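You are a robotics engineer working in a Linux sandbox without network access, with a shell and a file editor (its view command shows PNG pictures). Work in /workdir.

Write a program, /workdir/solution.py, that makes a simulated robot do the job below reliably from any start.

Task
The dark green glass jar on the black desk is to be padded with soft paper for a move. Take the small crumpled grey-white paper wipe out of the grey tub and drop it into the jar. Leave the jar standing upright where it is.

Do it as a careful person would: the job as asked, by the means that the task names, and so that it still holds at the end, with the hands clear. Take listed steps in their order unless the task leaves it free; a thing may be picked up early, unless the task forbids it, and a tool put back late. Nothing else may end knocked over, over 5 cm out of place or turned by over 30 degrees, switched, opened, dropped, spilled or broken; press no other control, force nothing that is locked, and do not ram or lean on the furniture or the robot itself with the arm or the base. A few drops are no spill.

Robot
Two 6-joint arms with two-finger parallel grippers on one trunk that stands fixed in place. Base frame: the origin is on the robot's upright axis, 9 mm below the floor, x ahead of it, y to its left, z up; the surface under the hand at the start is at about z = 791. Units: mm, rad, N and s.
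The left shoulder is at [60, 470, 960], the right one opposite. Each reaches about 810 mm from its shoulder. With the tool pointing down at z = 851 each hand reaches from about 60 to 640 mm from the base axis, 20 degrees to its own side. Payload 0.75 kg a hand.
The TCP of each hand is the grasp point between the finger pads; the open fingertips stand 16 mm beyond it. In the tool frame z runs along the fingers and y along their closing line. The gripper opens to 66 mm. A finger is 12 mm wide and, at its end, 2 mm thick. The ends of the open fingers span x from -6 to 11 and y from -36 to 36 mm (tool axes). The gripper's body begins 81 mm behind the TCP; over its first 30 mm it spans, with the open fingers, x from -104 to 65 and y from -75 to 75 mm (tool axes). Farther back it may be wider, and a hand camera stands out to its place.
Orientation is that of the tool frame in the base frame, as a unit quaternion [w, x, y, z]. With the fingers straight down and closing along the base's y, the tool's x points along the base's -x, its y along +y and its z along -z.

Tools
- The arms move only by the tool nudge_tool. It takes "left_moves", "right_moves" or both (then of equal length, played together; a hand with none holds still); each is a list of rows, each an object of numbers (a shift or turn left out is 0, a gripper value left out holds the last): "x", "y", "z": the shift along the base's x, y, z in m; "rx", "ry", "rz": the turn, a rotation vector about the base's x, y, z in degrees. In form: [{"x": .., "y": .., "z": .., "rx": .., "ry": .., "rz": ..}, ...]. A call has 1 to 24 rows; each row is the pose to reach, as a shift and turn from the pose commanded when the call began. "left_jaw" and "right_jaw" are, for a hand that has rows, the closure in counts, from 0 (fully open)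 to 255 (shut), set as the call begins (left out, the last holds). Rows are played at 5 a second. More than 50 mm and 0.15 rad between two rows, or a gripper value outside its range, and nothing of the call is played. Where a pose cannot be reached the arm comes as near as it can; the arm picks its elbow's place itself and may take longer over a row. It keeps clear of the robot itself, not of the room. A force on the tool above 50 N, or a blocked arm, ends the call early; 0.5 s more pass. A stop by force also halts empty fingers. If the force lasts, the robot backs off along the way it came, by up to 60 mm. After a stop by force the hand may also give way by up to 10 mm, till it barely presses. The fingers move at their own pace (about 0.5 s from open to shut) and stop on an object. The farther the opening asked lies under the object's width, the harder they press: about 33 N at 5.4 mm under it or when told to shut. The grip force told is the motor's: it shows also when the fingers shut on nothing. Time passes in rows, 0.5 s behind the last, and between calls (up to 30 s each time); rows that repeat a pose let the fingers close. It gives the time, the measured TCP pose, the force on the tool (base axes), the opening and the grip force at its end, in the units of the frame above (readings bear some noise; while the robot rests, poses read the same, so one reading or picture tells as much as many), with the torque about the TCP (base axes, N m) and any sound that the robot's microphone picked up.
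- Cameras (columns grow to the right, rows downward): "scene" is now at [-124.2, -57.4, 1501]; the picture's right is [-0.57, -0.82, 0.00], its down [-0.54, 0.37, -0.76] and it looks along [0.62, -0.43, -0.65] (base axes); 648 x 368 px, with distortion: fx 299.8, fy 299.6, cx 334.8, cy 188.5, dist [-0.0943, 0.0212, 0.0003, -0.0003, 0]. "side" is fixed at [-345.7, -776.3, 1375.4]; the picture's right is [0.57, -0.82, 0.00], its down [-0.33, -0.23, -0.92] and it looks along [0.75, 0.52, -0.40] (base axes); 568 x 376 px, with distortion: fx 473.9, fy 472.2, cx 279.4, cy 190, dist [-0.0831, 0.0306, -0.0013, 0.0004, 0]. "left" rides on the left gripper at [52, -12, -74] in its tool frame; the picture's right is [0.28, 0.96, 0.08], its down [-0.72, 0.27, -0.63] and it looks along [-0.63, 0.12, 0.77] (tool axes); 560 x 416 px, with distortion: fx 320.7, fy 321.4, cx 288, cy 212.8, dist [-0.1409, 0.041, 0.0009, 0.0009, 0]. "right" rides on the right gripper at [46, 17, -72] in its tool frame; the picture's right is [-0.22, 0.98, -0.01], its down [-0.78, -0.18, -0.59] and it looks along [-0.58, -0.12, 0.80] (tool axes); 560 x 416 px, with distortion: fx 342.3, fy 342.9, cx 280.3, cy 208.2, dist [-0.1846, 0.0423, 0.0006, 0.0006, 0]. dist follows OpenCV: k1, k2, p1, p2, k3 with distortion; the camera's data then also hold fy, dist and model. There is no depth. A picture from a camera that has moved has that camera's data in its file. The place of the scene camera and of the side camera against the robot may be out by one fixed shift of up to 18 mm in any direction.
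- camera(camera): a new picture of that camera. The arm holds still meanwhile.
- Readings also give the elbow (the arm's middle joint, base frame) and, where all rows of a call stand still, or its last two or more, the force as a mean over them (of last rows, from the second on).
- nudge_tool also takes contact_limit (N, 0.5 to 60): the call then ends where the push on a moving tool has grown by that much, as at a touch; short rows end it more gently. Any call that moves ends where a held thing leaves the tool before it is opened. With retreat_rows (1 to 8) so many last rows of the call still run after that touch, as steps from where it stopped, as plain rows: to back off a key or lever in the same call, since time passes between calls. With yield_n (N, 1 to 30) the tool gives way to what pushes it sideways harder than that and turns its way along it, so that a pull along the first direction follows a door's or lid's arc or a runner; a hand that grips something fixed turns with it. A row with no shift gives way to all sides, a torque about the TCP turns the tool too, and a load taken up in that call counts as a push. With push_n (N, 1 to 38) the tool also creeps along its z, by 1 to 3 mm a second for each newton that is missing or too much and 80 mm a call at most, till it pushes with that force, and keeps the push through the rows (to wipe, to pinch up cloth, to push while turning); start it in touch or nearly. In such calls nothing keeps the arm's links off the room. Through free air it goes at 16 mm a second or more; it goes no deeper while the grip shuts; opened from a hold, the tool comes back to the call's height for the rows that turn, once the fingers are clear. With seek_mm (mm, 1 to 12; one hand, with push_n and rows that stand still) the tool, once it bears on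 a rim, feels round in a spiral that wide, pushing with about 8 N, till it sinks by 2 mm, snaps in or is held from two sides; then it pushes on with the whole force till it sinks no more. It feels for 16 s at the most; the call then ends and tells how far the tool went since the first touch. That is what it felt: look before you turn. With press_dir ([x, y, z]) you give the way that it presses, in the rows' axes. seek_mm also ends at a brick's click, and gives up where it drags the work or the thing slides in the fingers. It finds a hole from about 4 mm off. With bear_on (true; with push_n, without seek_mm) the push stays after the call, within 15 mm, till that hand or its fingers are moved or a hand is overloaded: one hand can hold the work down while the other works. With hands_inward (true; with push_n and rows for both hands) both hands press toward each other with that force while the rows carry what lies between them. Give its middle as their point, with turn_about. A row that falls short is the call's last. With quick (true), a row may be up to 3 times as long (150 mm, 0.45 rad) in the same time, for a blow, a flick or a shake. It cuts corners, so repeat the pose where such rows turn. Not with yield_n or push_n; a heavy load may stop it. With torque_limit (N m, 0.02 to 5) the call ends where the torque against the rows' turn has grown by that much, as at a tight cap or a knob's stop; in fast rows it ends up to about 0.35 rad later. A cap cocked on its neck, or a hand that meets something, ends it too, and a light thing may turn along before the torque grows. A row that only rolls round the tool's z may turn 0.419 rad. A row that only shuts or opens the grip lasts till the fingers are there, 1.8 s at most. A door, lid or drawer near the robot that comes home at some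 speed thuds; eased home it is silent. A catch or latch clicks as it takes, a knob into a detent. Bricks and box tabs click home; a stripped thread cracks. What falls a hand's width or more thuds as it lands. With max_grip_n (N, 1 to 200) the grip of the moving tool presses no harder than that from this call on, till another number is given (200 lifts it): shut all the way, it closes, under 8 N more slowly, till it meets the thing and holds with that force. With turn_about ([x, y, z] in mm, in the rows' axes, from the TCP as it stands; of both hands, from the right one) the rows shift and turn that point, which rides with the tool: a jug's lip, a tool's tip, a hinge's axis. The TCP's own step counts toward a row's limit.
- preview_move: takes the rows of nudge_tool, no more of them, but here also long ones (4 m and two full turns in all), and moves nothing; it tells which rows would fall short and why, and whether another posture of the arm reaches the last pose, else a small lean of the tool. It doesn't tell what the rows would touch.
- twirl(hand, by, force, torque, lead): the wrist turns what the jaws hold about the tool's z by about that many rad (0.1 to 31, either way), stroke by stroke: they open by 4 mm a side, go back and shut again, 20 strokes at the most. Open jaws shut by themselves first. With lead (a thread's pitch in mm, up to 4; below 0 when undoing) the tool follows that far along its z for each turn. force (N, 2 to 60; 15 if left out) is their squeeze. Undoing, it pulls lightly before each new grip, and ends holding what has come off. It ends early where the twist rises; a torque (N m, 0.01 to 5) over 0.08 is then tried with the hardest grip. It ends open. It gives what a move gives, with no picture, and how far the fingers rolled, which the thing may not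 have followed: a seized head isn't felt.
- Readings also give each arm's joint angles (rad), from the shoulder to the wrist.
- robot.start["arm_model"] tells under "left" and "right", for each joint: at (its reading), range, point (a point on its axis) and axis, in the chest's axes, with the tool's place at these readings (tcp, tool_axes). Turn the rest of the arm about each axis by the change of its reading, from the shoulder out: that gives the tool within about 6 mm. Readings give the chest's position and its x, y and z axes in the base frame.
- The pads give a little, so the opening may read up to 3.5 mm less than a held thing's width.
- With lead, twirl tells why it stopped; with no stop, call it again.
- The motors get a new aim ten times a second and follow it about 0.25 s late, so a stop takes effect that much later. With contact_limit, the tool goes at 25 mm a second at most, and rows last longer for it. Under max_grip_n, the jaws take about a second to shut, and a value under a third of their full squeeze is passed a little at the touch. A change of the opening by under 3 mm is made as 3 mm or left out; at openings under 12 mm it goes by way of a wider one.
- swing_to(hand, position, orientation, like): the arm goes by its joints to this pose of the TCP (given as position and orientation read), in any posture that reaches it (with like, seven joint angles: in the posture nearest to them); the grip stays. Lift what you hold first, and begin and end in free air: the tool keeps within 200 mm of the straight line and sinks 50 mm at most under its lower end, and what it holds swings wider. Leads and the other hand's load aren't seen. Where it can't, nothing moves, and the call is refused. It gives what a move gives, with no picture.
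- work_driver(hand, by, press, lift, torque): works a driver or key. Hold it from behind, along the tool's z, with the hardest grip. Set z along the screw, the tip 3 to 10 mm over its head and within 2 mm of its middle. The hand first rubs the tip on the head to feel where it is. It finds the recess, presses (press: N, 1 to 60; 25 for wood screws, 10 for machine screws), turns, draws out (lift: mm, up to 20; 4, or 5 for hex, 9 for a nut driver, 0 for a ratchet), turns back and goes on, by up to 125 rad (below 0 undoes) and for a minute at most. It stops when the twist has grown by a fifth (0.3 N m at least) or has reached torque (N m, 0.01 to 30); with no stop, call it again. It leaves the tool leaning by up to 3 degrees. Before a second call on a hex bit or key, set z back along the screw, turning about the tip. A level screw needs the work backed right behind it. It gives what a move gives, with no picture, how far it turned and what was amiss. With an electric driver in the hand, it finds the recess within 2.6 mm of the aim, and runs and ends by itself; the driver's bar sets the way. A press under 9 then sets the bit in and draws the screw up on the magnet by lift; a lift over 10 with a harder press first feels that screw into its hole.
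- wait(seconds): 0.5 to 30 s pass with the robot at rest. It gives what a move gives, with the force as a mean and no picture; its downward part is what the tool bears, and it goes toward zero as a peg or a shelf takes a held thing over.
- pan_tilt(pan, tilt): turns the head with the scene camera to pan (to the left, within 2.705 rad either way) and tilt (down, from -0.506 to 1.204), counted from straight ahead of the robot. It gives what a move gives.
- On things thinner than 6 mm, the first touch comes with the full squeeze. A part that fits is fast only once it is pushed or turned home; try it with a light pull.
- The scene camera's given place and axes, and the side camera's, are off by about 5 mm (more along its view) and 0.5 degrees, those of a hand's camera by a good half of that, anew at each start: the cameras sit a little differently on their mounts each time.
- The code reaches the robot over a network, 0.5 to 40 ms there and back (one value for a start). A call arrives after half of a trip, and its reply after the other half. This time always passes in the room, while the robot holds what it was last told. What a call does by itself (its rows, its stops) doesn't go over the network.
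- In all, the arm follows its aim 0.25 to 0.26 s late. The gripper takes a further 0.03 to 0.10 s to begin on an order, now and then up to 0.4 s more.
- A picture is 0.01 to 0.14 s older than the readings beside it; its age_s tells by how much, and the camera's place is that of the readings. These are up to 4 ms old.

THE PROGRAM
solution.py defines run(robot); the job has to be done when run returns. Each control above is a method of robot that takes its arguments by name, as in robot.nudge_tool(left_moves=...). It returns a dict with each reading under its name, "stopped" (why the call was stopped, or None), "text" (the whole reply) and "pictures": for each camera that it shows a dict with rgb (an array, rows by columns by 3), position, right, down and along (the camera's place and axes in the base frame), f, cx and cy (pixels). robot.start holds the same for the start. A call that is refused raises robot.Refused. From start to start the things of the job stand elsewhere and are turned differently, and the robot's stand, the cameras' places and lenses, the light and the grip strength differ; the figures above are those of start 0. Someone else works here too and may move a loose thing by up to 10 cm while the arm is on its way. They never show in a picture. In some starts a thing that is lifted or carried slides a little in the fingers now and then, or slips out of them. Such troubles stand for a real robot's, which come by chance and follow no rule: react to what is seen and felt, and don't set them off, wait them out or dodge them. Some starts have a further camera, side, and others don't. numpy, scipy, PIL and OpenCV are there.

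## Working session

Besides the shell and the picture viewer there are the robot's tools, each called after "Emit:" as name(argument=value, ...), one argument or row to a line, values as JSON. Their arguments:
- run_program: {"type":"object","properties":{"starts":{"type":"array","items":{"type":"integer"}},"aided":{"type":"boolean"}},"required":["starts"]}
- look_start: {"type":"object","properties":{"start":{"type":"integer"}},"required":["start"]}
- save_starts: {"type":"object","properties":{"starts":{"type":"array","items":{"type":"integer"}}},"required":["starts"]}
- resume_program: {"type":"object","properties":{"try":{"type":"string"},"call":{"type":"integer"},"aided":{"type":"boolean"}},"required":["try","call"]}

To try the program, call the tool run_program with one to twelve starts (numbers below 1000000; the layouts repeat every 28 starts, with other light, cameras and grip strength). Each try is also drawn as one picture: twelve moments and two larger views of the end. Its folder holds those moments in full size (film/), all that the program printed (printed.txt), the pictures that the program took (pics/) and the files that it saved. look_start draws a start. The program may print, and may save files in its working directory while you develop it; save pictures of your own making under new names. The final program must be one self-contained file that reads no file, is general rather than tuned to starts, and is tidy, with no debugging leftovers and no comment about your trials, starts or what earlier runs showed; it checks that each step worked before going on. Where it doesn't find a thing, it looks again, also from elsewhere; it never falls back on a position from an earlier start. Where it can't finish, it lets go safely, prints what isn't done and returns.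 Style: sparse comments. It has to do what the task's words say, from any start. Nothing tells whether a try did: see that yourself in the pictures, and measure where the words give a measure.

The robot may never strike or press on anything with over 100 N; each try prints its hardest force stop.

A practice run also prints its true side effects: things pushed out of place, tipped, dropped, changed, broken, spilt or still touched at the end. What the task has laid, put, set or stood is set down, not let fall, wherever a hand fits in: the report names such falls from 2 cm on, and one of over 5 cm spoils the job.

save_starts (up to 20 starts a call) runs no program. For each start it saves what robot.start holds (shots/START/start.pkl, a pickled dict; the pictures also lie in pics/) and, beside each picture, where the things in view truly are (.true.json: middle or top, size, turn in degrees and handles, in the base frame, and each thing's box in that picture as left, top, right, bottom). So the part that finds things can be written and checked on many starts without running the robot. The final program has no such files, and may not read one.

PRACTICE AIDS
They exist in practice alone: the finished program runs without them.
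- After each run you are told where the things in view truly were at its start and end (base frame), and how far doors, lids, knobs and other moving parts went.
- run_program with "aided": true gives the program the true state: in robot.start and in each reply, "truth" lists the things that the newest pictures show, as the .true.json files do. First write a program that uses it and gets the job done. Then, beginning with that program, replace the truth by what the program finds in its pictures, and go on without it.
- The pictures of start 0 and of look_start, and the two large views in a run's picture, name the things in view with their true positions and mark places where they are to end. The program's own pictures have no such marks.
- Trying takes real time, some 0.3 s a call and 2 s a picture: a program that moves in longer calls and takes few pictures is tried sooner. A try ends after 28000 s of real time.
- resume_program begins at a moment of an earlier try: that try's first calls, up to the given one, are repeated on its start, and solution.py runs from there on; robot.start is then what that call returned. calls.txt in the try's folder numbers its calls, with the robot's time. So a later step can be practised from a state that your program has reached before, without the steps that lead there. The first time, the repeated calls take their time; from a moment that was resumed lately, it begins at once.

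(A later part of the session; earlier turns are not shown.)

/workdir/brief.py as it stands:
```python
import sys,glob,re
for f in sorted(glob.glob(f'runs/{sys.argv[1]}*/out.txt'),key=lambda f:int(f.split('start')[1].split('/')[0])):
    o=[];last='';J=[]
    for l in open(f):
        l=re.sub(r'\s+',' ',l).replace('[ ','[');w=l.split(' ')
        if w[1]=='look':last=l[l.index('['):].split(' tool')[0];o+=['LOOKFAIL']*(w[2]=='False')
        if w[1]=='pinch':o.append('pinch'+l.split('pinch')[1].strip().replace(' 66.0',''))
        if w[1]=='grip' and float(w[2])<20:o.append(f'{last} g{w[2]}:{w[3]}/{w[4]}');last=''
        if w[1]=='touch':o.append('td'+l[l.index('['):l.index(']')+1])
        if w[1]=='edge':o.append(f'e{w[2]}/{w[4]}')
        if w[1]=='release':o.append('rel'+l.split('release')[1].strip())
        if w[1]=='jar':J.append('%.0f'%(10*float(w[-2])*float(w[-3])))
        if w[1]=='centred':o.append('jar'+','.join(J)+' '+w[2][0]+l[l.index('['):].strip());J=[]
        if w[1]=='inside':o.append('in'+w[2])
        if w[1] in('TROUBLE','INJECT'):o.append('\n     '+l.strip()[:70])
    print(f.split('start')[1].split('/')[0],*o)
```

Emit:
run_program(
  starts=[200,213,221,229,237,243,255,262],
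  aided=true,
)

```text
start 200: the program ran to its end; ended at 67 s after 65 calls; force stops 0; side effects: none; picture: runs/027_start200/film.png
truly, at the start (base frame, mm): crumpled wipe middle [705.0, 221.0, 807.0]; pen jar middle [632.0, 596.0, 856.0], turned -46.0 degrees; synthesizer high b key middle [324.0, 637.0, 903.0], turned to -0.0 degrees (shut 0.0, open 4.0); synthesizer high a key middle [307.0, 655.0, 903.0], turned to -0.0 degrees (shut 0.0, open 4.0); synthesizer high g key middle [290.0, 674.0, 903.0], turned to -0.0 degrees (shut 0.0, open 4.0); synthesizer high a sharp key middle [350.0, 677.0, 913.0], turned to -0.0 degrees (shut 0.0, open 4.0); set list middle [459.0, 486.0, 792.0], its own corners [[274.0, 455.0, 792.0], [437.0, 300.0, 794.0], [644.0, 517.0, 792.0], [481.0, 672.0, 792.0]], 100% lying open; synthesizer high g sharp key middle [333.0, 696.0, 913.0], turned to -0.0 degrees (shut 0.0, open 4.0); synthesizer high f key middle [273.0, 693.0, 903.0], turned to -0.0 degrees (shut 0.0, open 4.0); synthesizer high f sharp key middle [315.0, 715.0, 913.0], turned to -0.0 degrees (shut 0.0, open 4.0); synthesizer high e key middle [256.0, 712.0, 903.0], turned to -0.0 degrees (shut 0.0, open 4.0); synthesizer volume knob middle [395.0, 744.0, 955.0], turned to 0.0 degrees (shut 0.0, open 270.0); synthesizer high d key middle [239.0, 731.0, 903.0], turned to -0.0 degrees (shut 0.0, open 4.0); synthesizer high d sharp key middle [281.0, 752.0, 913.0], turned to -0.0 degrees (shut 0.0, open 4.0); synthesizer high c key middle [221.0, 749.0, 903.0], turned to -0.0 degrees (shut 0.0, open 4.0); synthesizer high c sharp key middle [264.0, 771.0, 913.0], turned to -0.0 degrees (shut 0.0, open 4.0)
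truly, at the end (base frame, mm): crumpled wipe middle [628.0, 586.0, 818.0]; pen jar middle [632.0, 596.0, 856.0], turned -46.0 degrees; set list middle [459.0, 486.0, 792.0], its own corners [[274.0, 455.0, 792.0], [437.0, 300.0, 794.0], [644.0, 517.0, 792.0], [481.0, 672.0, 792.0]], 100% lying open; synthesizer high b key middle [324.0, 637.0, 903.0], turned to -0.0 degrees (shut 0.0, open 4.0); synthesizer high a sharp key middle [350.0, 677.0, 913.0], turned to -0.0 degrees (shut 0.0, open 4.0); coiled data cable middle [648.0, 401.0, 794.0]; synthesizer volume knob middle [395.0, 744.0, 955.0], turned to 0.0 degrees (shut 0.0, open 270.0); synthesizer high a key middle [307.0, 655.0, 903.0], turned to -0.0 degrees (shut 0.0, open 4.0); synthesizer high g sharp key middle [333.0, 696.0, 913.0], turned to -0.0 degrees (shut 0.0, open 4.0); synthesizer tempo knob middle [431.0, 789.0, 1000.0], turned to 0.0 degrees (shut 0.0, open 270.0); synthesizer high g key middle [290.0, 674.0, 903.0], turned to -0.0 degrees (shut 0.0, open 4.0); synthesizer high f sharp key middle [315.0, 715.0, 913.0], turned to -0.0 degrees (shut 0.0, open 4.0); synthesizer high f key middle [273.0, 693.0, 903.0], turned to -0.0 degrees (shut 0.0, open 4.0); drinking glass middle [659.0, 765.0, 864.0], turned -29.0 degrees; synthesizer release knob middle [350.0, 793.0, 955.0], turned to 0.0 degrees (shut 0.0, open 270.0); orange patch cable source plug middle [456.0, 807.0, 1182.0], turned -48.0 degrees
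truly, parts that move: synthesizer high b key turns from 0 (shut) to 4 (open) degrees: -0 at the start, -0 to -0 on the way, -0 at the end; synthesizer high a key turns from 0 (shut) to 4 (open) degrees: -0 at the start, -0 to -0 on the way, -0 at the end; synthesizer high g key turns from 0 (shut) to 4 (open) degrees: -0 at the start, -0 to -0 on the way, -0 at the end; synthesizer high a sharp key turns from 0 (shut) to 4 (open) degrees: -0 at the start, -0 to -0 on the way, -0 at the end; synthesizer high g sharp key turns from 0 (shut) to 4 (open) degrees: -0 at the start, -0 to -0 on the way, -0 at the end; synthesizer high f key turns from 0 (shut) to 4 (open) degrees: -0 at the start, -0 to -0 on the way, -0 at the end; synthesizer high f sharp key turns from 0 (shut) to 4 (open) degrees: -0 at the start, -0 to -0 on the way, -0 at the end; synthesizer high e key turns from 0 (shut) to 4 (open) degrees: -0 at the start, -0 to -0 on the way, -0 at the end
The wipe is in the jar.

start 213: the program ran to its end; ended at 62 s after 56 calls; force stops 0; side effects: none; picture: runs/027_start213/film.png
truly, at the start (base frame, mm): crumpled wipe middle [435.0, 340.0, 701.0]; pen jar middle [450.0, 759.0, 744.0], turned 79.0 degrees; computer mouse middle [591.0, 106.0, 705.0], turned 10.0 degrees; book middle [527.0, -105.0, 661.0], turned 46.0 degrees; coiled data cable middle [415.0, 528.0, 690.0]; set list middle [214.0, 562.0, 689.0], its own corners [[55.0, 529.0, 688.0], [201.0, 400.0, 690.0], [373.0, 594.0, 689.0], [228.0, 723.0, 689.0]], 100% lying open; grey parts tub middle [441.0, 311.0, 727.0], turned -46.0 degrees; orange patch cable source plug middle [201.0, 840.0, 1026.0], turned -46.0 degrees; book middle [521.0, -107.0, 629.0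], turned 43.0 degrees; synthesizer high b key middle [93.0, 688.0, 784.0], turned to -0.0 degrees (shut 0.0, open 4.0); synthesizer high a sharp key middle [114.0, 724.0, 793.0], turned to -0.0 degrees (shut 0.0, open 4.0); synthesizer volume knob middle [151.0, 783.0, 829.0], turned to 0.0 degrees (shut 0.0, open 270.0); book middle [518.0, -112.0, 600.0], turned 45.0 degrees; modular synth pan knob middle [340.0, 883.0, 1019.0], turned to 135.0 degrees (shut 0.0, open 270.0); synthesizer tempo knob middle [181.0, 823.0, 869.0], turned to 0.0 degrees (shut 0.0, open 270.0); synthesizer high a key middle [78.0, 704.0, 784.0], turned to -0.0 degrees (shut 0.0, open 4.0)
truly, at the end (base frame, mm): crumpled wipe middle [445.0, 760.0, 711.0]; pen jar middle [450.0, 759.0, 744.0], turned 79.0 degrees; drinking glass middle [350.0, 762.0, 749.0], turned -42.0 degrees; synthesizer tempo knob middle [181.0, 823.0, 869.0], turned to 0.0 degrees (shut 0.0, open 270.0); synthesizer volume knob middle [151.0, 783.0, 829.0], turned to 0.0 degrees (shut 0.0, open 270.0); modular synth pan knob middle [340.0, 883.0, 1019.0], turned to 135.0 degrees (shut 0.0, open 270.0); orange patch cable source plug middle [201.0, 840.0, 1026.0], turned -46.0 degrees; coiled data cable middle [415.0, 528.0, 690.0]; synthesizer high a sharp key middle [114.0, 724.0, 793.0], turned to -0.0 degrees (shut 0.0, open 4.0); synthesizer spread knob middle [150.0, 854.0, 869.0], turned to 270.0 degrees (shut 0.0, open 270.0); set list middle [214.0, 562.0, 689.0], its own corners [[55.0, 529.0, 688.0], [201.0, 400.0, 690.0], [373.0, 594.0, 689.0], [228.0, 723.0, 689.0]], 100% lying open; green patch cable free plug middle [258.0, 897.0, 1026.0], turned -46.0 degrees; modular synth volume knob middle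 [342.0, 921.0, 1019.0], turned to 0.0 degrees (shut 0.0, open 270.0); synthesizer high b key middle [93.0, 688.0, 784.0], turned to -0.0 degrees (shut 0.0, open 4.0); synthesizer high g sharp key middle [98.0, 740.0, 793.0], turned to -0.0 degrees (shut 0.0, open 4.0); modular synth step two knob middle [294.0, 930.0, 1019.0], turned to 135.0 degrees (shut 0.0, open 270.0)
truly, parts that move: synthesizer high b key turns from 0 (shut) to 4 (open) degrees: -0 at the start, -0 to -0 on the way, -0 at the end; synthesizer high a sharp key turns from 0 (shut) to 4 (open) degrees: -0 at the start, -0 to -0 on the way, -0 at the end; synthesizer volume knob turns from 0 (shut) to 270 (open) degrees: 0 at the start, 0 to 0 on the way, 0 at the end; modular synth pan knob turns from 0 (shut) to 270 (open) degrees: 135 at the start, 135 to 135 on the way, 135 at the end; synthesizer tempo knob turns from 0 (shut) to 270 (open) degrees: 0 at the start, 0 to 0 on the way, 0 at the end; synthesizer high a key turns from 0 (shut) to 4 (open) degrees: -0 at the start, -0 to -0 on the way, -0 at the end; synthesizer high g sharp key turns from 0 (shut) to 4 (open) degrees: -0 at the start, -0 to -0 on the way, -0 at the end; modular synth step two knob turns from 0 (shut) to 270 (open) degrees: 135 at the start, 135 to 135 on the way, 135 at the end
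The wipe is in the jar.

start 221: the program ran to its end; ended at 96 s after 84 calls; force stops 0; side effects: none; picture: runs/027_start221/film.png
truly, at the start (base frame, mm): crumpled wipe middle [381.0, -143.0, 719.0]; pen jar middle [606.0, 2.0, 763.0], turned 180.0 degrees; set list middle [416.0, 179.0, 706.0], its own corners [[287.0, 286.0, 706.0], [277.0, 85.0, 708.0], [545.0, 73.0, 706.0], [554.0, 274.0, 706.0]], 100% lying open; synthesizer high b key middle [439.0, 359.0, 805.0], turned to -0.0 degrees (shut 0.0, open 4.0); synthesizer high a sharp key middle [481.0, 365.0, 814.0], turned to -0.0 degrees (shut 0.0, open 4.0); synthesizer high a key middle [441.0, 381.0, 805.0], turned to -0.0 degrees (shut 0.0, open 4.0); coiled data cable middle [519.0, -4.0, 708.0]; synthesizer power switch middle [589.0, 342.0, 889.0], turned to -0.0 degrees (shut 0.0, open 50.0); synthesizer high g sharp key middle [483.0, 388.0, 814.0], turned to -0.0 degrees (shut 0.0, open 4.0); synthesizer volume knob middle [552.0, 375.0, 852.0], turned to 0.0 degrees (shut 0.0, open 270.0); synthesizer high g key middle [444.0, 404.0, 805.0], turned to -0.0 degrees (shut 0.0, open 4.0); grey parts tub middle [361.0, -166.0, 746.0], turned -97.0 degrees; synthesizer high f sharp key middle [486.0, 411.0, 814.0], turned to -0.0 degrees (shut 0.0, open 4.0); synthesizer tempo knob middle [604.0, 376.0, 892.0], turned to 0.0 degrees (shut 0.0, open 270.0); orange patch cable source plug middle [631.0, 370.0, 1055.0], turned -97.0 degrees; modular synth power switch middle [680.0, 310.0, 1052.0], turned to -0.0 degrees (shut 0.0, open 50.0)
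truly, at the end (base frame, mm): crumpled wipe middle [605.0, 7.0, 728.0]; pen jar middle [606.0, 2.0, 763.0], turned 180.0 degrees; coiled data cable middle [519.0, -4.0, 708.0]; set list middle [416.0, 179.0, 706.0], its own corners [[287.0, 286.0, 706.0], [277.0, 85.0, 708.0], [545.0, 73.0, 706.0], [554.0, 274.0, 706.0]], 100% lying open; grey parts tub middle [361.0, -167.0, 746.0], turned -97.0 degrees; drinking glass middle [666.0, 155.0, 766.0], turned -122.0 degrees; yellow patch cable middle [605.0, 534.0, 1026.0]; synthesizer high b key middle [439.0, 359.0, 805.0], turned to -0.0 degrees (shut 0.0, open 4.0); synthesizer high a sharp key middle [481.0, 365.0, 814.0], turned to -0.0 degrees (shut 0.0, open 4.0); synthesizer high f key middle [446.0, 427.0, 805.0], turned to -0.0 degrees (shut 0.0, open 4.0); synthesizer high g key middle [444.0, 404.0, 805.0], turned to -0.0 degrees (shut 0.0, open 4.0); synthesizer high e key middle [449.0, 449.0, 805.0], turned to -0.0 degrees (shut 0.0, open 4.0); synthesizer high a key middle [441.0, 381.0, 805.0], turned to -0.0 degrees (shut 0.0, open 4.0); synthesizer high d key middle [452.0, 472.0, 805.0], turned to -0.0 degrees (shut 0.0, open 4.0); synthesizer high c key middle [454.0, 495.0, 805.0], turned to -0.0 degrees (shut 0.0, open 4.0); synthesizer volume knob middle [552.0, 375.0, 852.0], turned to 0.0 degrees (shut 0.0, open 270.0)
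truly, parts that move: synthesizer high b key turns from 0 (shut) to 4 (open) degrees: -0 at the start, -0 to -0 on the way, -0 at the end; synthesizer high a sharp key turns from 0 (shut) to 4 (open) degrees: -0 at the start, -0 to -0 on the way, -0 at the end; synthesizer high a key turns from 0 (shut) to 4 (open) degrees: -0 at the start, -0 to -0 on the way, -0 at the end; synthesizer power switch turns from 0 (shut) to 50 (open) degrees: -0 at the start, -0 to -0 on the way, -0 at the end; synthesizer high g sharp key turns from 0 (shut) to 4 (open) degrees: -0 at the start, -0 to -0 on the way, -0 at the end; synthesizer volume knob turns from 0 (shut) to 270 (open) degrees: 0 at the start, 0 to 0 on the way, 0 at the end; synthesizer high g key turns from 0 (shut) to 4 (open) degrees: -0 at the start, -0 to -0 on the way, -0 at the end; synthesizer high f sharp key turns from 0 (shut) to 4 (open) degrees: -0 at the start, -0 to -0 on the way, -0 at the end
17 TROUBLE OutOfReach('the left hand cannot get at the wipe')
The wipe is in the jar.

start 229: the program ran to its end; ended at 62 s after 54 calls; force stops 0; side effects: none; picture: runs/027_start229/film.png
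truly, at the start (base frame, mm): crumpled wipe middle [385.0, -132.0, 709.0]; pen jar middle [579.0, 109.0, 750.0], turned -95.0 degrees; synthesizer high b key middle [365.0, 360.0, 792.0], turned to -0.0 degrees (shut 0.0, open 4.0); synthesizer high a sharp key middle [405.0, 373.0, 801.0], turned to -0.0 degrees (shut 0.0, open 4.0); synthesizer volume knob middle [473.0, 394.0, 838.0], turned to 0.0 degrees (shut 0.0, open 270.0); orange patch cable source plug middle [550.0, 402.0, 1039.0], turned -87.0 degrees; synthesizer high a key middle [364.0, 382.0, 792.0], turned to -0.0 degrees (shut 0.0, open 4.0); synthesizer high g sharp key middle [404.0, 395.0, 801.0], turned to -0.0 degrees (shut 0.0, open 4.0); synthesizer tempo knob middle [523.0, 404.0, 878.0], turned to 0.0 degrees (shut 0.0, open 270.0); modular synth power switch middle [609.0, 351.0, 1036.0], turned to -0.0 degrees (shut 0.0, open 50.0); synthesizer high g key middle [362.0, 405.0, 792.0], turned to -0.0 degrees (shut 0.0, open 4.0); synthesizer high f sharp key middle [403.0, 418.0, 801.0], turned to -0.0 degrees (shut 0.0, open 4.0); set list middle [372.0, 181.0, 694.0], its own corners [[228.0, 263.0, 693.0], [253.0, 66.0, 696.0], [516.0, 98.0, 694.0], [492.0, 295.0, 694.0]], 100% lying open; synthesizer high f key middle [361.0, 427.0, 792.0], turned to -0.0 degrees (shut 0.0, open 4.0); synthesizer spread knob middle [521.0, 448.0, 878.0], turned to 270.0 degrees (shut 0.0, open 270.0); synthesizer release knob middle [470.0, 452.0, 838.0], turned to 0.0 degrees (shut 0.0, open 270.0)
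truly, at the end (base frame, mm): crumpled wipe middle [577.0, 120.0, 717.0]; pen jar middle [579.0, 109.0, 750.0], turned -95.0 degrees; coiled data cable middle [505.0, 20.0, 696.0]; set list middle [372.0, 181.0, 694.0], its own corners [[228.0, 263.0, 693.0], [253.0, 66.0, 696.0], [516.0, 98.0, 694.0], [492.0, 295.0, 694.0]], 100% lying open; drinking glass middle [616.0, 211.0, 759.0], turned -73.0 degrees; synthesizer high b key middle [365.0, 360.0, 792.0], turned to -0.0 degrees (shut 0.0, open 4.0); synthesizer high a sharp key middle [405.0, 373.0, 801.0], turned to -0.0 degrees (shut 0.0, open 4.0); synthesizer volume knob middle [473.0, 394.0, 838.0], turned to 0.0 degrees (shut 0.0, open 270.0); synthesizer tempo knob middle [523.0, 404.0, 878.0], turned to 0.0 degrees (shut 0.0, open 270.0); synthesizer high a key middle [364.0, 382.0, 792.0], turned to -0.0 degrees (shut 0.0, open 4.0); synthesizer high g sharp key middle [404.0, 395.0, 801.0], turned to -0.0 degrees (shut 0.0, open 4.0); modular synth power switch middle [609.0, 351.0, 1036.0], turned to -0.0 degrees (shut 0.0, open 50.0); synthesizer high g key middle [362.0, 405.0, 792.0], turned to -0.0 degrees (shut 0.0, open 4.0); grey parts tub middle [369.0, -162.0, 739.0], turned -86.0 degrees; synthesizer high f sharp key middle [403.0, 418.0, 801.0], turned to -0.0 degrees (shut 0.0, open 4.0); orange patch cable source plug middle [550.0, 402.0, 1039.0], turned -87.0 degrees
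truly, parts that move: synthesizer high b key turns from 0 (shut) to 4 (open) degrees: -0 at the start, -0 to -0 on the way, -0 at the end; synthesizer high a sharp key turns from 0 (shut) to 4 (open) degrees: -0 at the start, -0 to -0 on the way, -0 at the end; synthesizer volume knob turns from 0 (shut) to 270 (open) degrees: 0 at the start, 0 to 0 on the way, 0 at the end; synthesizer high a key turns from 0 (shut) to 4 (open) degrees: -0 at the start, -0 to -0 on the way, -0 at the end; synthesizer high g sharp key turns from 0 (shut) to 4 (open) degrees: -0 at the start, -0 to -0 on the way, -0 at the end; synthesizer tempo knob turns from 0 (shut) to 270 (open) degrees: 0 at the start, 0 to 0 on the way, 0 at the end; modular synth power switch turns from 0 (shut) to 50 (open) degrees: -0 at the start, -0 to -0 on the way, -0 at the end; synthesizer high g key turns from 0 (shut) to 4 (open) degrees: -0 at the start, -0 to -0 on the way, -0 at the end
The wipe is in the jar.

start 237: the program ran to its end; ended at 59 s after 51 calls; force stops 0; side effects: none; picture: runs/027_start237/film.png
truly, at the start (base frame, mm): crumpled wipe middle [648.0, 193.0, 810.0]; pen jar middle [623.0, 597.0, 859.0], turned 108.0 degrees; synthesizer high b key middle [294.0, 631.0, 906.0], turned to -0.0 degrees (shut 0.0, open 4.0); set list middle [419.0, 471.0, 795.0], its own corners [[233.0, 452.0, 795.0], [385.0, 287.0, 797.0], [605.0, 491.0, 795.0], [453.0, 656.0, 795.0]], 100% lying open; synthesizer high a key middle [278.0, 650.0, 906.0], turned to -0.0 degrees (shut 0.0, open 4.0); synthesizer high a sharp key middle [322.0, 669.0, 916.0], turned to -0.0 degrees (shut 0.0, open 4.0); synthesizer high g sharp key middle [306.0, 689.0, 916.0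], turned to -0.0 degrees (shut 0.0, open 4.0); synthesizer high g key middle [262.0, 670.0, 906.0], turned to -0.0 degrees (shut 0.0, open 4.0); synthesizer volume knob middle [371.0, 733.0, 958.0], turned to 0.0 degrees (shut 0.0, open 270.0); synthesizer high f sharp key middle [290.0, 709.0, 916.0], turned to -0.0 degrees (shut 0.0, open 4.0); synthesizer high f key middle [246.0, 690.0, 906.0], turned to -0.0 degrees (shut 0.0, open 4.0); synthesizer tempo knob middle [410.0, 776.0, 1003.0], turned to 0.0 degrees (shut 0.0, open 270.0); synthesizer high e key middle [230.0, 710.0, 906.0], turned to -0.0 degrees (shut 0.0, open 4.0); orange patch cable source plug middle [436.0, 792.0, 1185.0], turned -51.0 degrees; synthesizer high d sharp key middle [258.0, 749.0, 916.0], turned to -0.0 degrees (shut 0.0, open 4.0); synthesizer high d key middle [214.0, 730.0, 906.0], turned to -0.0 degrees (shut 0.0, open 4.0)
truly, at the end (base frame, mm): crumpled wipe middle [628.0, 601.0, 821.0]; pen jar middle [623.0, 597.0, 859.0], turned 108.0 degrees; set list middle [419.0, 471.0, 795.0], its own corners [[233.0, 452.0, 795.0], [385.0, 287.0, 797.0], [605.0, 491.0, 795.0], [453.0, 656.0, 795.0]], 100% lying open; coiled data cable middle [652.0, 453.0, 797.0]; synthesizer high a sharp key middle [322.0, 669.0, 916.0], turned to -0.0 degrees (shut 0.0, open 4.0); synthesizer volume knob middle [371.0, 733.0, 958.0], turned to 0.0 degrees (shut 0.0, open 270.0); synthesizer high b key middle [294.0, 631.0, 906.0], turned to -0.0 degrees (shut 0.0, open 4.0); synthesizer tempo knob middle [410.0, 776.0, 1003.0], turned to 0.0 degrees (shut 0.0, open 270.0); synthesizer high g sharp key middle [306.0, 689.0, 916.0], turned to -0.0 degrees (shut 0.0, open 4.0); synthesizer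 high a key middle [278.0, 650.0, 906.0], turned to -0.0 degrees (shut 0.0, open 4.0); drinking glass middle [663.0, 729.0, 862.0], turned -15.0 degrees; synthesizer high f sharp key middle [290.0, 709.0, 916.0], turned to -0.0 degrees (shut 0.0, open 4.0); synthesizer high g key middle [262.0, 670.0, 906.0], turned to -0.0 degrees (shut 0.0, open 4.0); orange patch cable source plug middle [436.0, 792.0, 1185.0], turned -51.0 degrees; synthesizer spread knob middle [378.0, 815.0, 1003.0], turned to 270.0 degrees (shut 0.0, open 270.0); synthesizer release knob middle [329.0, 785.0, 958.0], turned to 0.0 degrees (shut 0.0, open 270.0)
truly, parts that move: synthesizer high b key turns from 0 (shut) to 4 (open) degrees: -0 at the start, -0 to -0 on the way, -0 at the end; synthesizer high a key turns from 0 (shut) to 4 (open) degrees: -0 at the start, -0 to -0 on the way, -0 at the end; synthesizer high a sharp key turns from 0 (shut) to 4 (open) degrees: -0 at the start, -0 to -0 on the way, -0 at the end; synthesizer high g sharp key turns from 0 (shut) to 4 (open) degrees: -0 at the start, -0 to -0 on the way, -0 at the end; synthesizer high g key turns from 0 (shut) to 4 (open) degrees: -0 at the start, -0 to -0 on the way, -0 at the end; synthesizer volume knob turns from 0 (shut) to 270 (open) degrees: 0 at the start, 0 to 0 on the way, 0 at the end; synthesizer high f sharp key turns from 0 (shut) to 4 (open) degrees: -0 at the start, -0 to -0 on the way, -0 at the end; synthesizer high f key turns from 0 (shut) to 4 (open) degrees: -0 at the start, -0 to -0 on the way, -0 at the end
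The wipe is in the jar.

start 243: the program ran to its end; ended at 142 s after 116 calls; force stops 0; side effects: none; picture: runs/027_start243/film.png
truly, at the start (base frame, mm): crumpled wipe middle [360.0, -192.0, 725.0]; pen jar middle [567.0, 155.0, 767.0], turned -164.0 degrees; synthesizer high b key middle [398.0, 320.0, 809.0], turned to -0.0 degrees (shut 0.0, open 4.0); grey parts tub middle [343.0, -215.0, 757.0], turned -94.0 degrees; synthesizer high a sharp key middle [441.0, 328.0, 818.0], turned to -0.0 degrees (shut 0.0, open 4.0); synthesizer high a key middle [400.0, 343.0, 809.0], turned to -0.0 degrees (shut 0.0, open 4.0); synthesizer power switch middle [551.0, 310.0, 894.0], turned to -0.0 degrees (shut 0.0, open 50.0); synthesizer high g sharp key middle [442.0, 351.0, 818.0], turned to -0.0 degrees (shut 0.0, open 4.0); synthesizer high g key middle [402.0, 366.0, 809.0], turned to -0.0 degrees (shut 0.0, open 4.0); set list middle [383.0, 137.0, 709.0], its own corners [[248.0, 239.0, 708.0], [248.0, 36.0, 710.0], [519.0, 36.0, 709.0], [519.0, 239.0, 709.0]], 100% lying open; synthesizer volume knob middle [513.0, 341.0, 856.0], turned to 0.0 degrees (shut 0.0, open 270.0); synthesizer high f sharp key middle [444.0, 374.0, 818.0], turned to -0.0 degrees (shut 0.0, open 4.0); synthesizer high f key middle [403.0, 389.0, 809.0], turned to -0.0 degrees (shut 0.0, open 4.0); synthesizer tempo knob middle [565.0, 345.0, 897.0], turned to 0.0 degrees (shut 0.0, open 270.0); orange patch cable source plug middle [592.0, 340.0, 1062.0], turned -94.0 degrees; synthesizer high e key middle [405.0, 412.0, 809.0], turned to -0.0 degrees (shut 0.0, open 4.0)
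truly, at the end (base frame, mm): crumpled wipe middle [558.0, 157.0, 732.0]; pen jar middle [567.0, 155.0, 767.0], turned -164.0 degrees; synthesizer high a sharp key middle [441.0, 328.0, 818.0], turned to -0.0 degrees (shut 0.0, open 4.0); synthesizer high b key middle [398.0, 320.0, 809.0], turned to -0.0 degrees (shut 0.0, open 4.0); synthesizer volume knob middle [513.0, 341.0, 856.0], turned to 0.0 degrees (shut 0.0, open 270.0); synthesizer high g sharp key middle [442.0, 351.0, 818.0], turned to -0.0 degrees (shut 0.0, open 4.0); synthesizer high a key middle [400.0, 343.0, 809.0], turned to -0.0 degrees (shut 0.0, open 4.0); synthesizer tempo knob middle [565.0, 345.0, 897.0], turned to 0.0 degrees (shut 0.0, open 270.0); set list middle [383.0, 137.0, 709.0], its own corners [[248.0, 239.0, 708.0], [248.0, 36.0, 710.0], [519.0, 36.0, 709.0], [519.0, 239.0, 709.0]], 100% lying open; synthesizer high g key middle [402.0, 366.0, 809.0], turned to -0.0 degrees (shut 0.0, open 4.0); synthesizer high f sharp key middle [444.0, 374.0, 818.0], turned to -0.0 degrees (shut 0.0, open 4.0); orange patch cable source plug middle [592.0, 340.0, 1062.0], turned -94.0 degrees; synthesizer high f key middle [403.0, 389.0, 809.0], turned to -0.0 degrees (shut 0.0, open 4.0); modular synth power switch middle [645.0, 281.0, 1059.0], turned to -0.0 degrees (shut 0.0, open 50.0); synthesizer release knob middle [517.0, 401.0, 856.0], turned to 0.0 degrees (shut 0.0, open 270.0); synthesizer spread knob middle [568.0, 390.0, 897.0], turned to 270.0 degrees (shut 0.0, open 270.0)
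truly, parts that move: synthesizer high b key turns from 0 (shut) to 4 (open) degrees: -0 at the start, -0 to -0 on the way, -0 at the end; synthesizer high a sharp key turns from 0 (shut) to 4 (open) degrees: -0 at the start, -0 to -0 on the way, -0 at the end; synthesizer high a key turns from 0 (shut) to 4 (open) degrees: -0 at the start, -0 to -0 on the way, -0 at the end; synthesizer power switch turns from 0 (shut) to 50 (open) degrees: -0 at the start, -0 to -0 on the way, -0 at the end; synthesizer high g sharp key turns from 0 (shut) to 4 (open) degrees: -0 at the start, -0 to -0 on the way, -0 at the end; synthesizer high g key turns from 0 (shut) to 4 (open) degrees: -0 at the start, -0 to -0 on the way, -0 at the end; synthesizer volume knob turns from 0 (shut) to 270 (open) degrees: 0 at the start, 0 to 0 on the way, 0 at the end; synthesizer high f sharp key turns from 0 (shut) to 4 (open) degrees: -0 at the start, -0 to -0 on the way, -0 at the end
14 TROUBLE OutOfReach('the left hand cannot get at the wipe')
80 attempt False
The wipe is in the jar.

start 255: the program ran to its end; ended at 65 s after 63 calls; force stops 0; side effects: none; picture: runs/027_start255/film.png
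truly, at the start (base frame, mm): crumpled wipe middle [698.0, 332.0, 809.0]; pen jar middle [626.0, 671.0, 856.0], turned 133.0 degrees; synthesizer high b key middle [279.0, 701.0, 902.0], turned to -0.0 degrees (shut 0.0, open 4.0); synthesizer high a key middle [260.0, 717.0, 902.0], turned to -0.0 degrees (shut 0.0, open 4.0); synthesizer high a sharp key middle [299.0, 744.0, 913.0], turned to -0.0 degrees (shut 0.0, open 4.0); synthesizer high g key middle [240.0, 734.0, 902.0], turned to -0.0 degrees (shut 0.0, open 4.0); synthesizer high g sharp key middle [280.0, 760.0, 913.0], turned to -0.0 degrees (shut 0.0, open 4.0); set list middle [429.0, 567.0, 792.0], its own corners [[250.0, 515.0, 792.0], [429.0, 380.0, 794.0], [609.0, 618.0, 792.0], [430.0, 753.0, 792.0]], 100% lying open; synthesizer high f key middle [221.0, 751.0, 902.0], turned to -0.0 degrees (shut 0.0, open 4.0); synthesizer high f sharp key middle [261.0, 777.0, 913.0], turned to -0.0 degrees (shut 0.0, open 4.0); synthesizer volume knob middle [336.0, 815.0, 954.0], turned to 0.0 degrees (shut 0.0, open 270.0); synthesizer high e key middle [202.0, 768.0, 902.0], turned to -0.0 degrees (shut 0.0, open 4.0); synthesizer high d key middle [183.0, 784.0, 902.0], turned to -0.0 degrees (shut 0.0, open 4.0); synthesizer high d sharp key middle [223.0, 810.0, 913.0], turned to -0.0 degrees (shut 0.0, open 4.0); synthesizer tempo knob middle [367.0, 864.0, 1000.0], turned to 0.0 degrees (shut 0.0, open 270.0); orange patch cable source plug middle [389.0, 885.0, 1181.0], turned -41.0 degrees
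truly, at the end (base frame, mm): crumpled wipe middle [623.0, 681.0, 818.0]; pen jar middle [626.0, 671.0, 856.0], turned 133.0 degrees; set list middle [429.0, 567.0, 792.0], its own corners [[250.0, 515.0, 792.0], [429.0, 380.0, 794.0], [609.0, 618.0, 792.0], [430.0, 753.0, 792.0]], 100% lying open; coiled data cable middle [667.0, 551.0, 796.0]; synthesizer high b key middle [279.0, 701.0, 902.0], turned to -0.0 degrees (shut 0.0, open 4.0); synthesizer high a sharp key middle [299.0, 744.0, 913.0], turned to -0.0 degrees (shut 0.0, open 4.0); synthesizer volume knob middle [336.0, 815.0, 954.0], turned to 0.0 degrees (shut 0.0, open 270.0); synthesizer high a key middle [260.0, 717.0, 902.0], turned to -0.0 degrees (shut 0.0, open 4.0); synthesizer high g sharp key middle [280.0, 760.0, 913.0], turned to -0.0 degrees (shut 0.0, open 4.0); drinking glass middle [604.0, 853.0, 866.0], turned -67.0 degrees; synthesizer tempo knob middle [367.0, 864.0, 1000.0], turned to 0.0 degrees (shut 0.0, open 270.0); synthesizer high g key middle [240.0, 734.0, 902.0], turned to -0.0 degrees (shut 0.0, open 4.0); synthesizer high f sharp key middle [261.0, 777.0, 913.0], turned to -0.0 degrees (shut 0.0, open 4.0); grey parts tub middle [710.0, 297.0, 843.0], turned -40.0 degrees; orange patch cable source plug middle [389.0, 885.0, 1181.0], turned -41.0 degrees; synthesizer spread knob middle [329.0, 897.0, 1000.0], turned to 270.0 degrees (shut 0.0, open 270.0)
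truly, parts that move: synthesizer high b key turns from 0 (shut) to 4 (open) degrees: -0 at the start, -0 to -0 on the way, -0 at the end; synthesizer high a key turns from 0 (shut) to 4 (open) degrees: -0 at the start, -0 to -0 on the way, -0 at the end; synthesizer high a sharp key turns from 0 (shut) to 4 (open) degrees: -0 at the start, -0 to -0 on the way, -0 at the end; synthesizer high g key turns from 0 (shut) to 4 (open) degrees: -0 at the start, -0 to -0 on the way, -0 at the end; synthesizer high g sharp key turns from 0 (shut) to 4 (open) degrees: -0 at the start, -0 to -0 on the way, -0 at the end; synthesizer high f key turns from 0 (shut) to 4 (open) degrees: -0 at the start, -0 to -0 on the way, -0 at the end; synthesizer high f sharp key turns from 0 (shut) to 4 (open) degrees: -0 at the start, -0 to -0 on the way, -0 at the end; synthesizer volume knob turns from 0 (shut) to 270 (open) degrees: 0 at the start, 0 to 0 on the way, 0 at the end
The wipe is in the jar.

start 262: the program ran to its end; ended at 75 s after 65 calls; force stops 0; side effects: none; picture: runs/027_start262/film.png
truly, at the start (base frame, mm): crumpled wipe middle [434.0, -125.0, 708.0]; pen jar middle [635.0, 70.0, 748.0], turned -21.0 degrees; grey parts tub middle [414.0, -147.0, 739.0], turned -92.0 degrees; set list middle [432.0, 197.0, 693.0], its own corners [[296.0, 287.0, 692.0], [307.0, 91.0, 694.0], [569.0, 106.0, 692.0], [558.0, 302.0, 692.0]], 100% lying open; synthesizer high b key middle [437.0, 373.0, 789.0], turned to -0.0 degrees (shut 0.0, open 4.0); synthesizer high a sharp key middle [477.0, 384.0, 798.0], turned to -0.0 degrees (shut 0.0, open 4.0); synthesizer high a key middle [437.0, 396.0, 789.0], turned to -0.0 degrees (shut 0.0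, open 4.0); synthesizer high g sharp key middle [477.0, 406.0, 798.0], turned to -0.0 degrees (shut 0.0, open 4.0); synthesizer high g key middle [437.0, 418.0, 789.0], turned to -0.0 degrees (shut 0.0, open 4.0); synthesizer volume knob middle [546.0, 400.0, 835.0], turned to 0.0 degrees (shut 0.0, open 270.0); coiled data cable middle [553.0, 29.0, 694.0]; synthesizer high f sharp key middle [478.0, 429.0, 798.0], turned to -0.0 degrees (shut 0.0, open 4.0); synthesizer high f key middle [438.0, 440.0, 789.0], turned to -0.0 degrees (shut 0.0, open 4.0); synthesizer tempo knob middle [596.0, 407.0, 874.0], turned to 0.0 degrees (shut 0.0, open 270.0); computer mouse middle [379.0, -419.0, 710.0], turned -91.0 degrees; synthesizer high e key middle [438.0, 462.0, 789.0], turned to -0.0 degrees (shut 0.0, open 4.0)
truly, at the end (base frame, mm): crumpled wipe middle [630.0, 61.0, 710.0]; pen jar middle [635.0, 70.0, 748.0], turned -21.0 degrees; coiled data cable middle [553.0, 29.0, 694.0]; set list middle [432.0, 197.0, 693.0], its own corners [[296.0, 287.0, 692.0], [307.0, 91.0, 694.0], [569.0, 106.0, 692.0], [558.0, 302.0, 692.0]], 100% lying open; drinking glass middle [668.0, 229.0, 754.0], turned -52.0 degrees; grey parts tub middle [414.0, -148.0, 739.0], turned -91.0 degrees; synthesizer high b key middle [437.0, 373.0, 789.0], turned to -0.0 degrees (shut 0.0, open 4.0); travel flask middle [400.0, -830.0, 1029.0], turned -91.0 degrees; synthesizer high a sharp key middle [477.0, 384.0, 798.0], turned to -0.0 degrees (shut 0.0, open 4.0); synthesizer volume knob middle [546.0, 400.0, 835.0], turned to 0.0 degrees (shut 0.0, open 270.0); synthesizer high a key middle [437.0, 396.0, 789.0], turned to -0.0 degrees (shut 0.0, open 4.0); synthesizer high g sharp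 key middle [477.0, 406.0, 798.0], turned to -0.0 degrees (shut 0.0, open 4.0); synthesizer tempo knob middle [596.0, 407.0, 874.0], turned to 0.0 degrees (shut 0.0, open 270.0); synthesizer high g key middle [437.0, 418.0, 789.0], turned to -0.0 degrees (shut 0.0, open 4.0); synthesizer high f sharp key middle [478.0, 429.0, 798.0], turned to -0.0 degrees (shut 0.0, open 4.0); orange patch cable source plug middle [622.0, 404.0, 1034.0], turned -91.0 degrees
truly, parts that move: synthesizer high b key turns from 0 (shut) to 4 (open) degrees: -0 at the start, -0 to -0 on the way, -0 at the end; synthesizer high a sharp key turns from 0 (shut) to 4 (open) degrees: -0 at the start, -0 to -0 on the way, -0 at the end; synthesizer high a key turns from 0 (shut) to 4 (open) degrees: -0 at the start, -0 to -0 on the way, -0 at the end; synthesizer high g sharp key turns from 0 (shut) to 4 (open) degrees: -0 at the start, -0 to -0 on the way, -0 at the end; synthesizer high g key turns from 0 (shut) to 4 (open) degrees: -0 at the start, -0 to -0 on the way, -0 at the end; synthesizer volume knob turns from 0 (shut) to 270 (open) degrees: 0 at the start, 0 to 0 on the way, 0 at the end; synthesizer high f sharp key turns from 0 (shut) to 4 (open) degrees: -0 at the start, -0 to -0 on the way, -0 at the end; synthesizer high f key turns from 0 (shut) to 4 (open) degrees: -0 at the start, -0 to -0 on the way, -0 at the end
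The wipe is in the jar.
```

```bash
cd /workdir && python brief.py 027 | cut -c1-220 | head -150; wc -l src/*.py
```

```text
200 pinch[-21. 35. -0.] clr 25 td[-5 -6 -9 -12 -12 -13 -12 -12^ -12^ -12^ -12^ -12^ -12^ -12^ -13^ -12^ -11^ -11^ -10^] [-2.3 -1.7 -3. ] m0.7 g11.0:12.5/3.6 e6.5/0.53 rel[43. 36. 180.] clr 84 e2.0/0.42 jar5,5,5,5,5,6 T[-
213 pinch[-19. 10. -0.] clr 32 td[-5 -6 -6 -6 -6 -6^ -6^ -6^ -6^ -6^ -6^ -6^ -6^ -6^ -4^] [2.7 2.2 -2.6] m0.8 g11.0:12.0/2.9 e23.5/0.53 rel[17. 39. -168.] clr 13 e2.0/0.42 jar7,5,4,3 T[0. -2. 24.] in1.00  g5.0:5.7/0.0
221 pinch[-73. 42. 0.] clr 4 
     17 TROUBLE OutOfReach('the left hand cannot get at the wipe') pinch[45. 10. -0.] clr 39 td[-1 -1 -1 -3 -4 -7 -10 -11 -11 -11 -11^ -11^ -11^ -11^ -11^ -11^ -11^ -11^ -11^ -9^] [1.9 -7.3 -0.4] m1.1 g11.0:9.8/5.1 e16.5
229 pinch[-62. 35. 0.] clr 21 td[-3 -3 -4 -4 -4^ -4^ -3^ -4^ -4^ -3^ -3^ -3^ -2^] [-3.3 -3.7 -3.4] m1.0 g11.0:11.7/3.1 e27.0/0.57 rel[3. 36. 180.] clr 43 e28.5/0.57 jar9,5,5,5 T[-3. 0. 26.] in0.82  g5.0:5.4/0.1
237 pinch[-25. 25. 0.] clr 40 td[-5 -6 -6 -6 -6^ -6^ -5^ -3^] [2.5 -4.8 -3.3] m1.7 g11.0:12.7/3.3 e30.5/0.39 rel[39. 36. 180.] clr 50 e31.5/0.43 jar6,5,4,4,4 T[11. 0. 21.] in1.00  g5.0:5.4/0.0
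243 pinch[-126. 5. 0.] clr -100 
     14 TROUBLE OutOfReach('the left hand cannot get at the wipe') pinch[43. 10. -0.] clr 56 td[-3 -5 -7 -9 -9 -9 -9 -9^ -9^ -9^ -9^ -9^ -9^ -9^ -8^ -8^ -7^] [0.5 -3.8 -1.8] m0.9 g11.0:11.9/3.8 e15.5/0.60 pinch[51. 10. 0
255 pinch[-12. 22. 0.] clr 49 td[-3 -4 -7 -7 -8 -8 -7^ -8^ -8^ -8^ -8^ -8^ -8^ -7^ -7^ -7^ -6^ -1^] [3. 3.5 -5.9] m0.8 g11.0:10.9/4.4 e12.5/0.47 rel[49. 36. 180.] clr 70 e13.5/0.47 jar5,3,5,4,3,4 T[6. 0. 22.] in0.88  g5.
262 pinch[-57. 38. 0.] clr 19 td[-1 -2 -2 -2 -1^ -1^ -1^ -1^ -1^ -1^ -1^ -1^ -0^ -0^ -0^ 2^] [12.3 6.7 -8.1] m1.9 g11.0:14.3/1.3 e31.0/0.41 rel[-5. 42. 180.] clr 32 e31.5/0.60 jar5,2,4,3 T[-3. -1. 26.] in0.82  g5.0:6.3/0
  456 src/core.py
  251 src/core_old.py
  447 src/task.py
  332 src/vision.py
 1486 total
```

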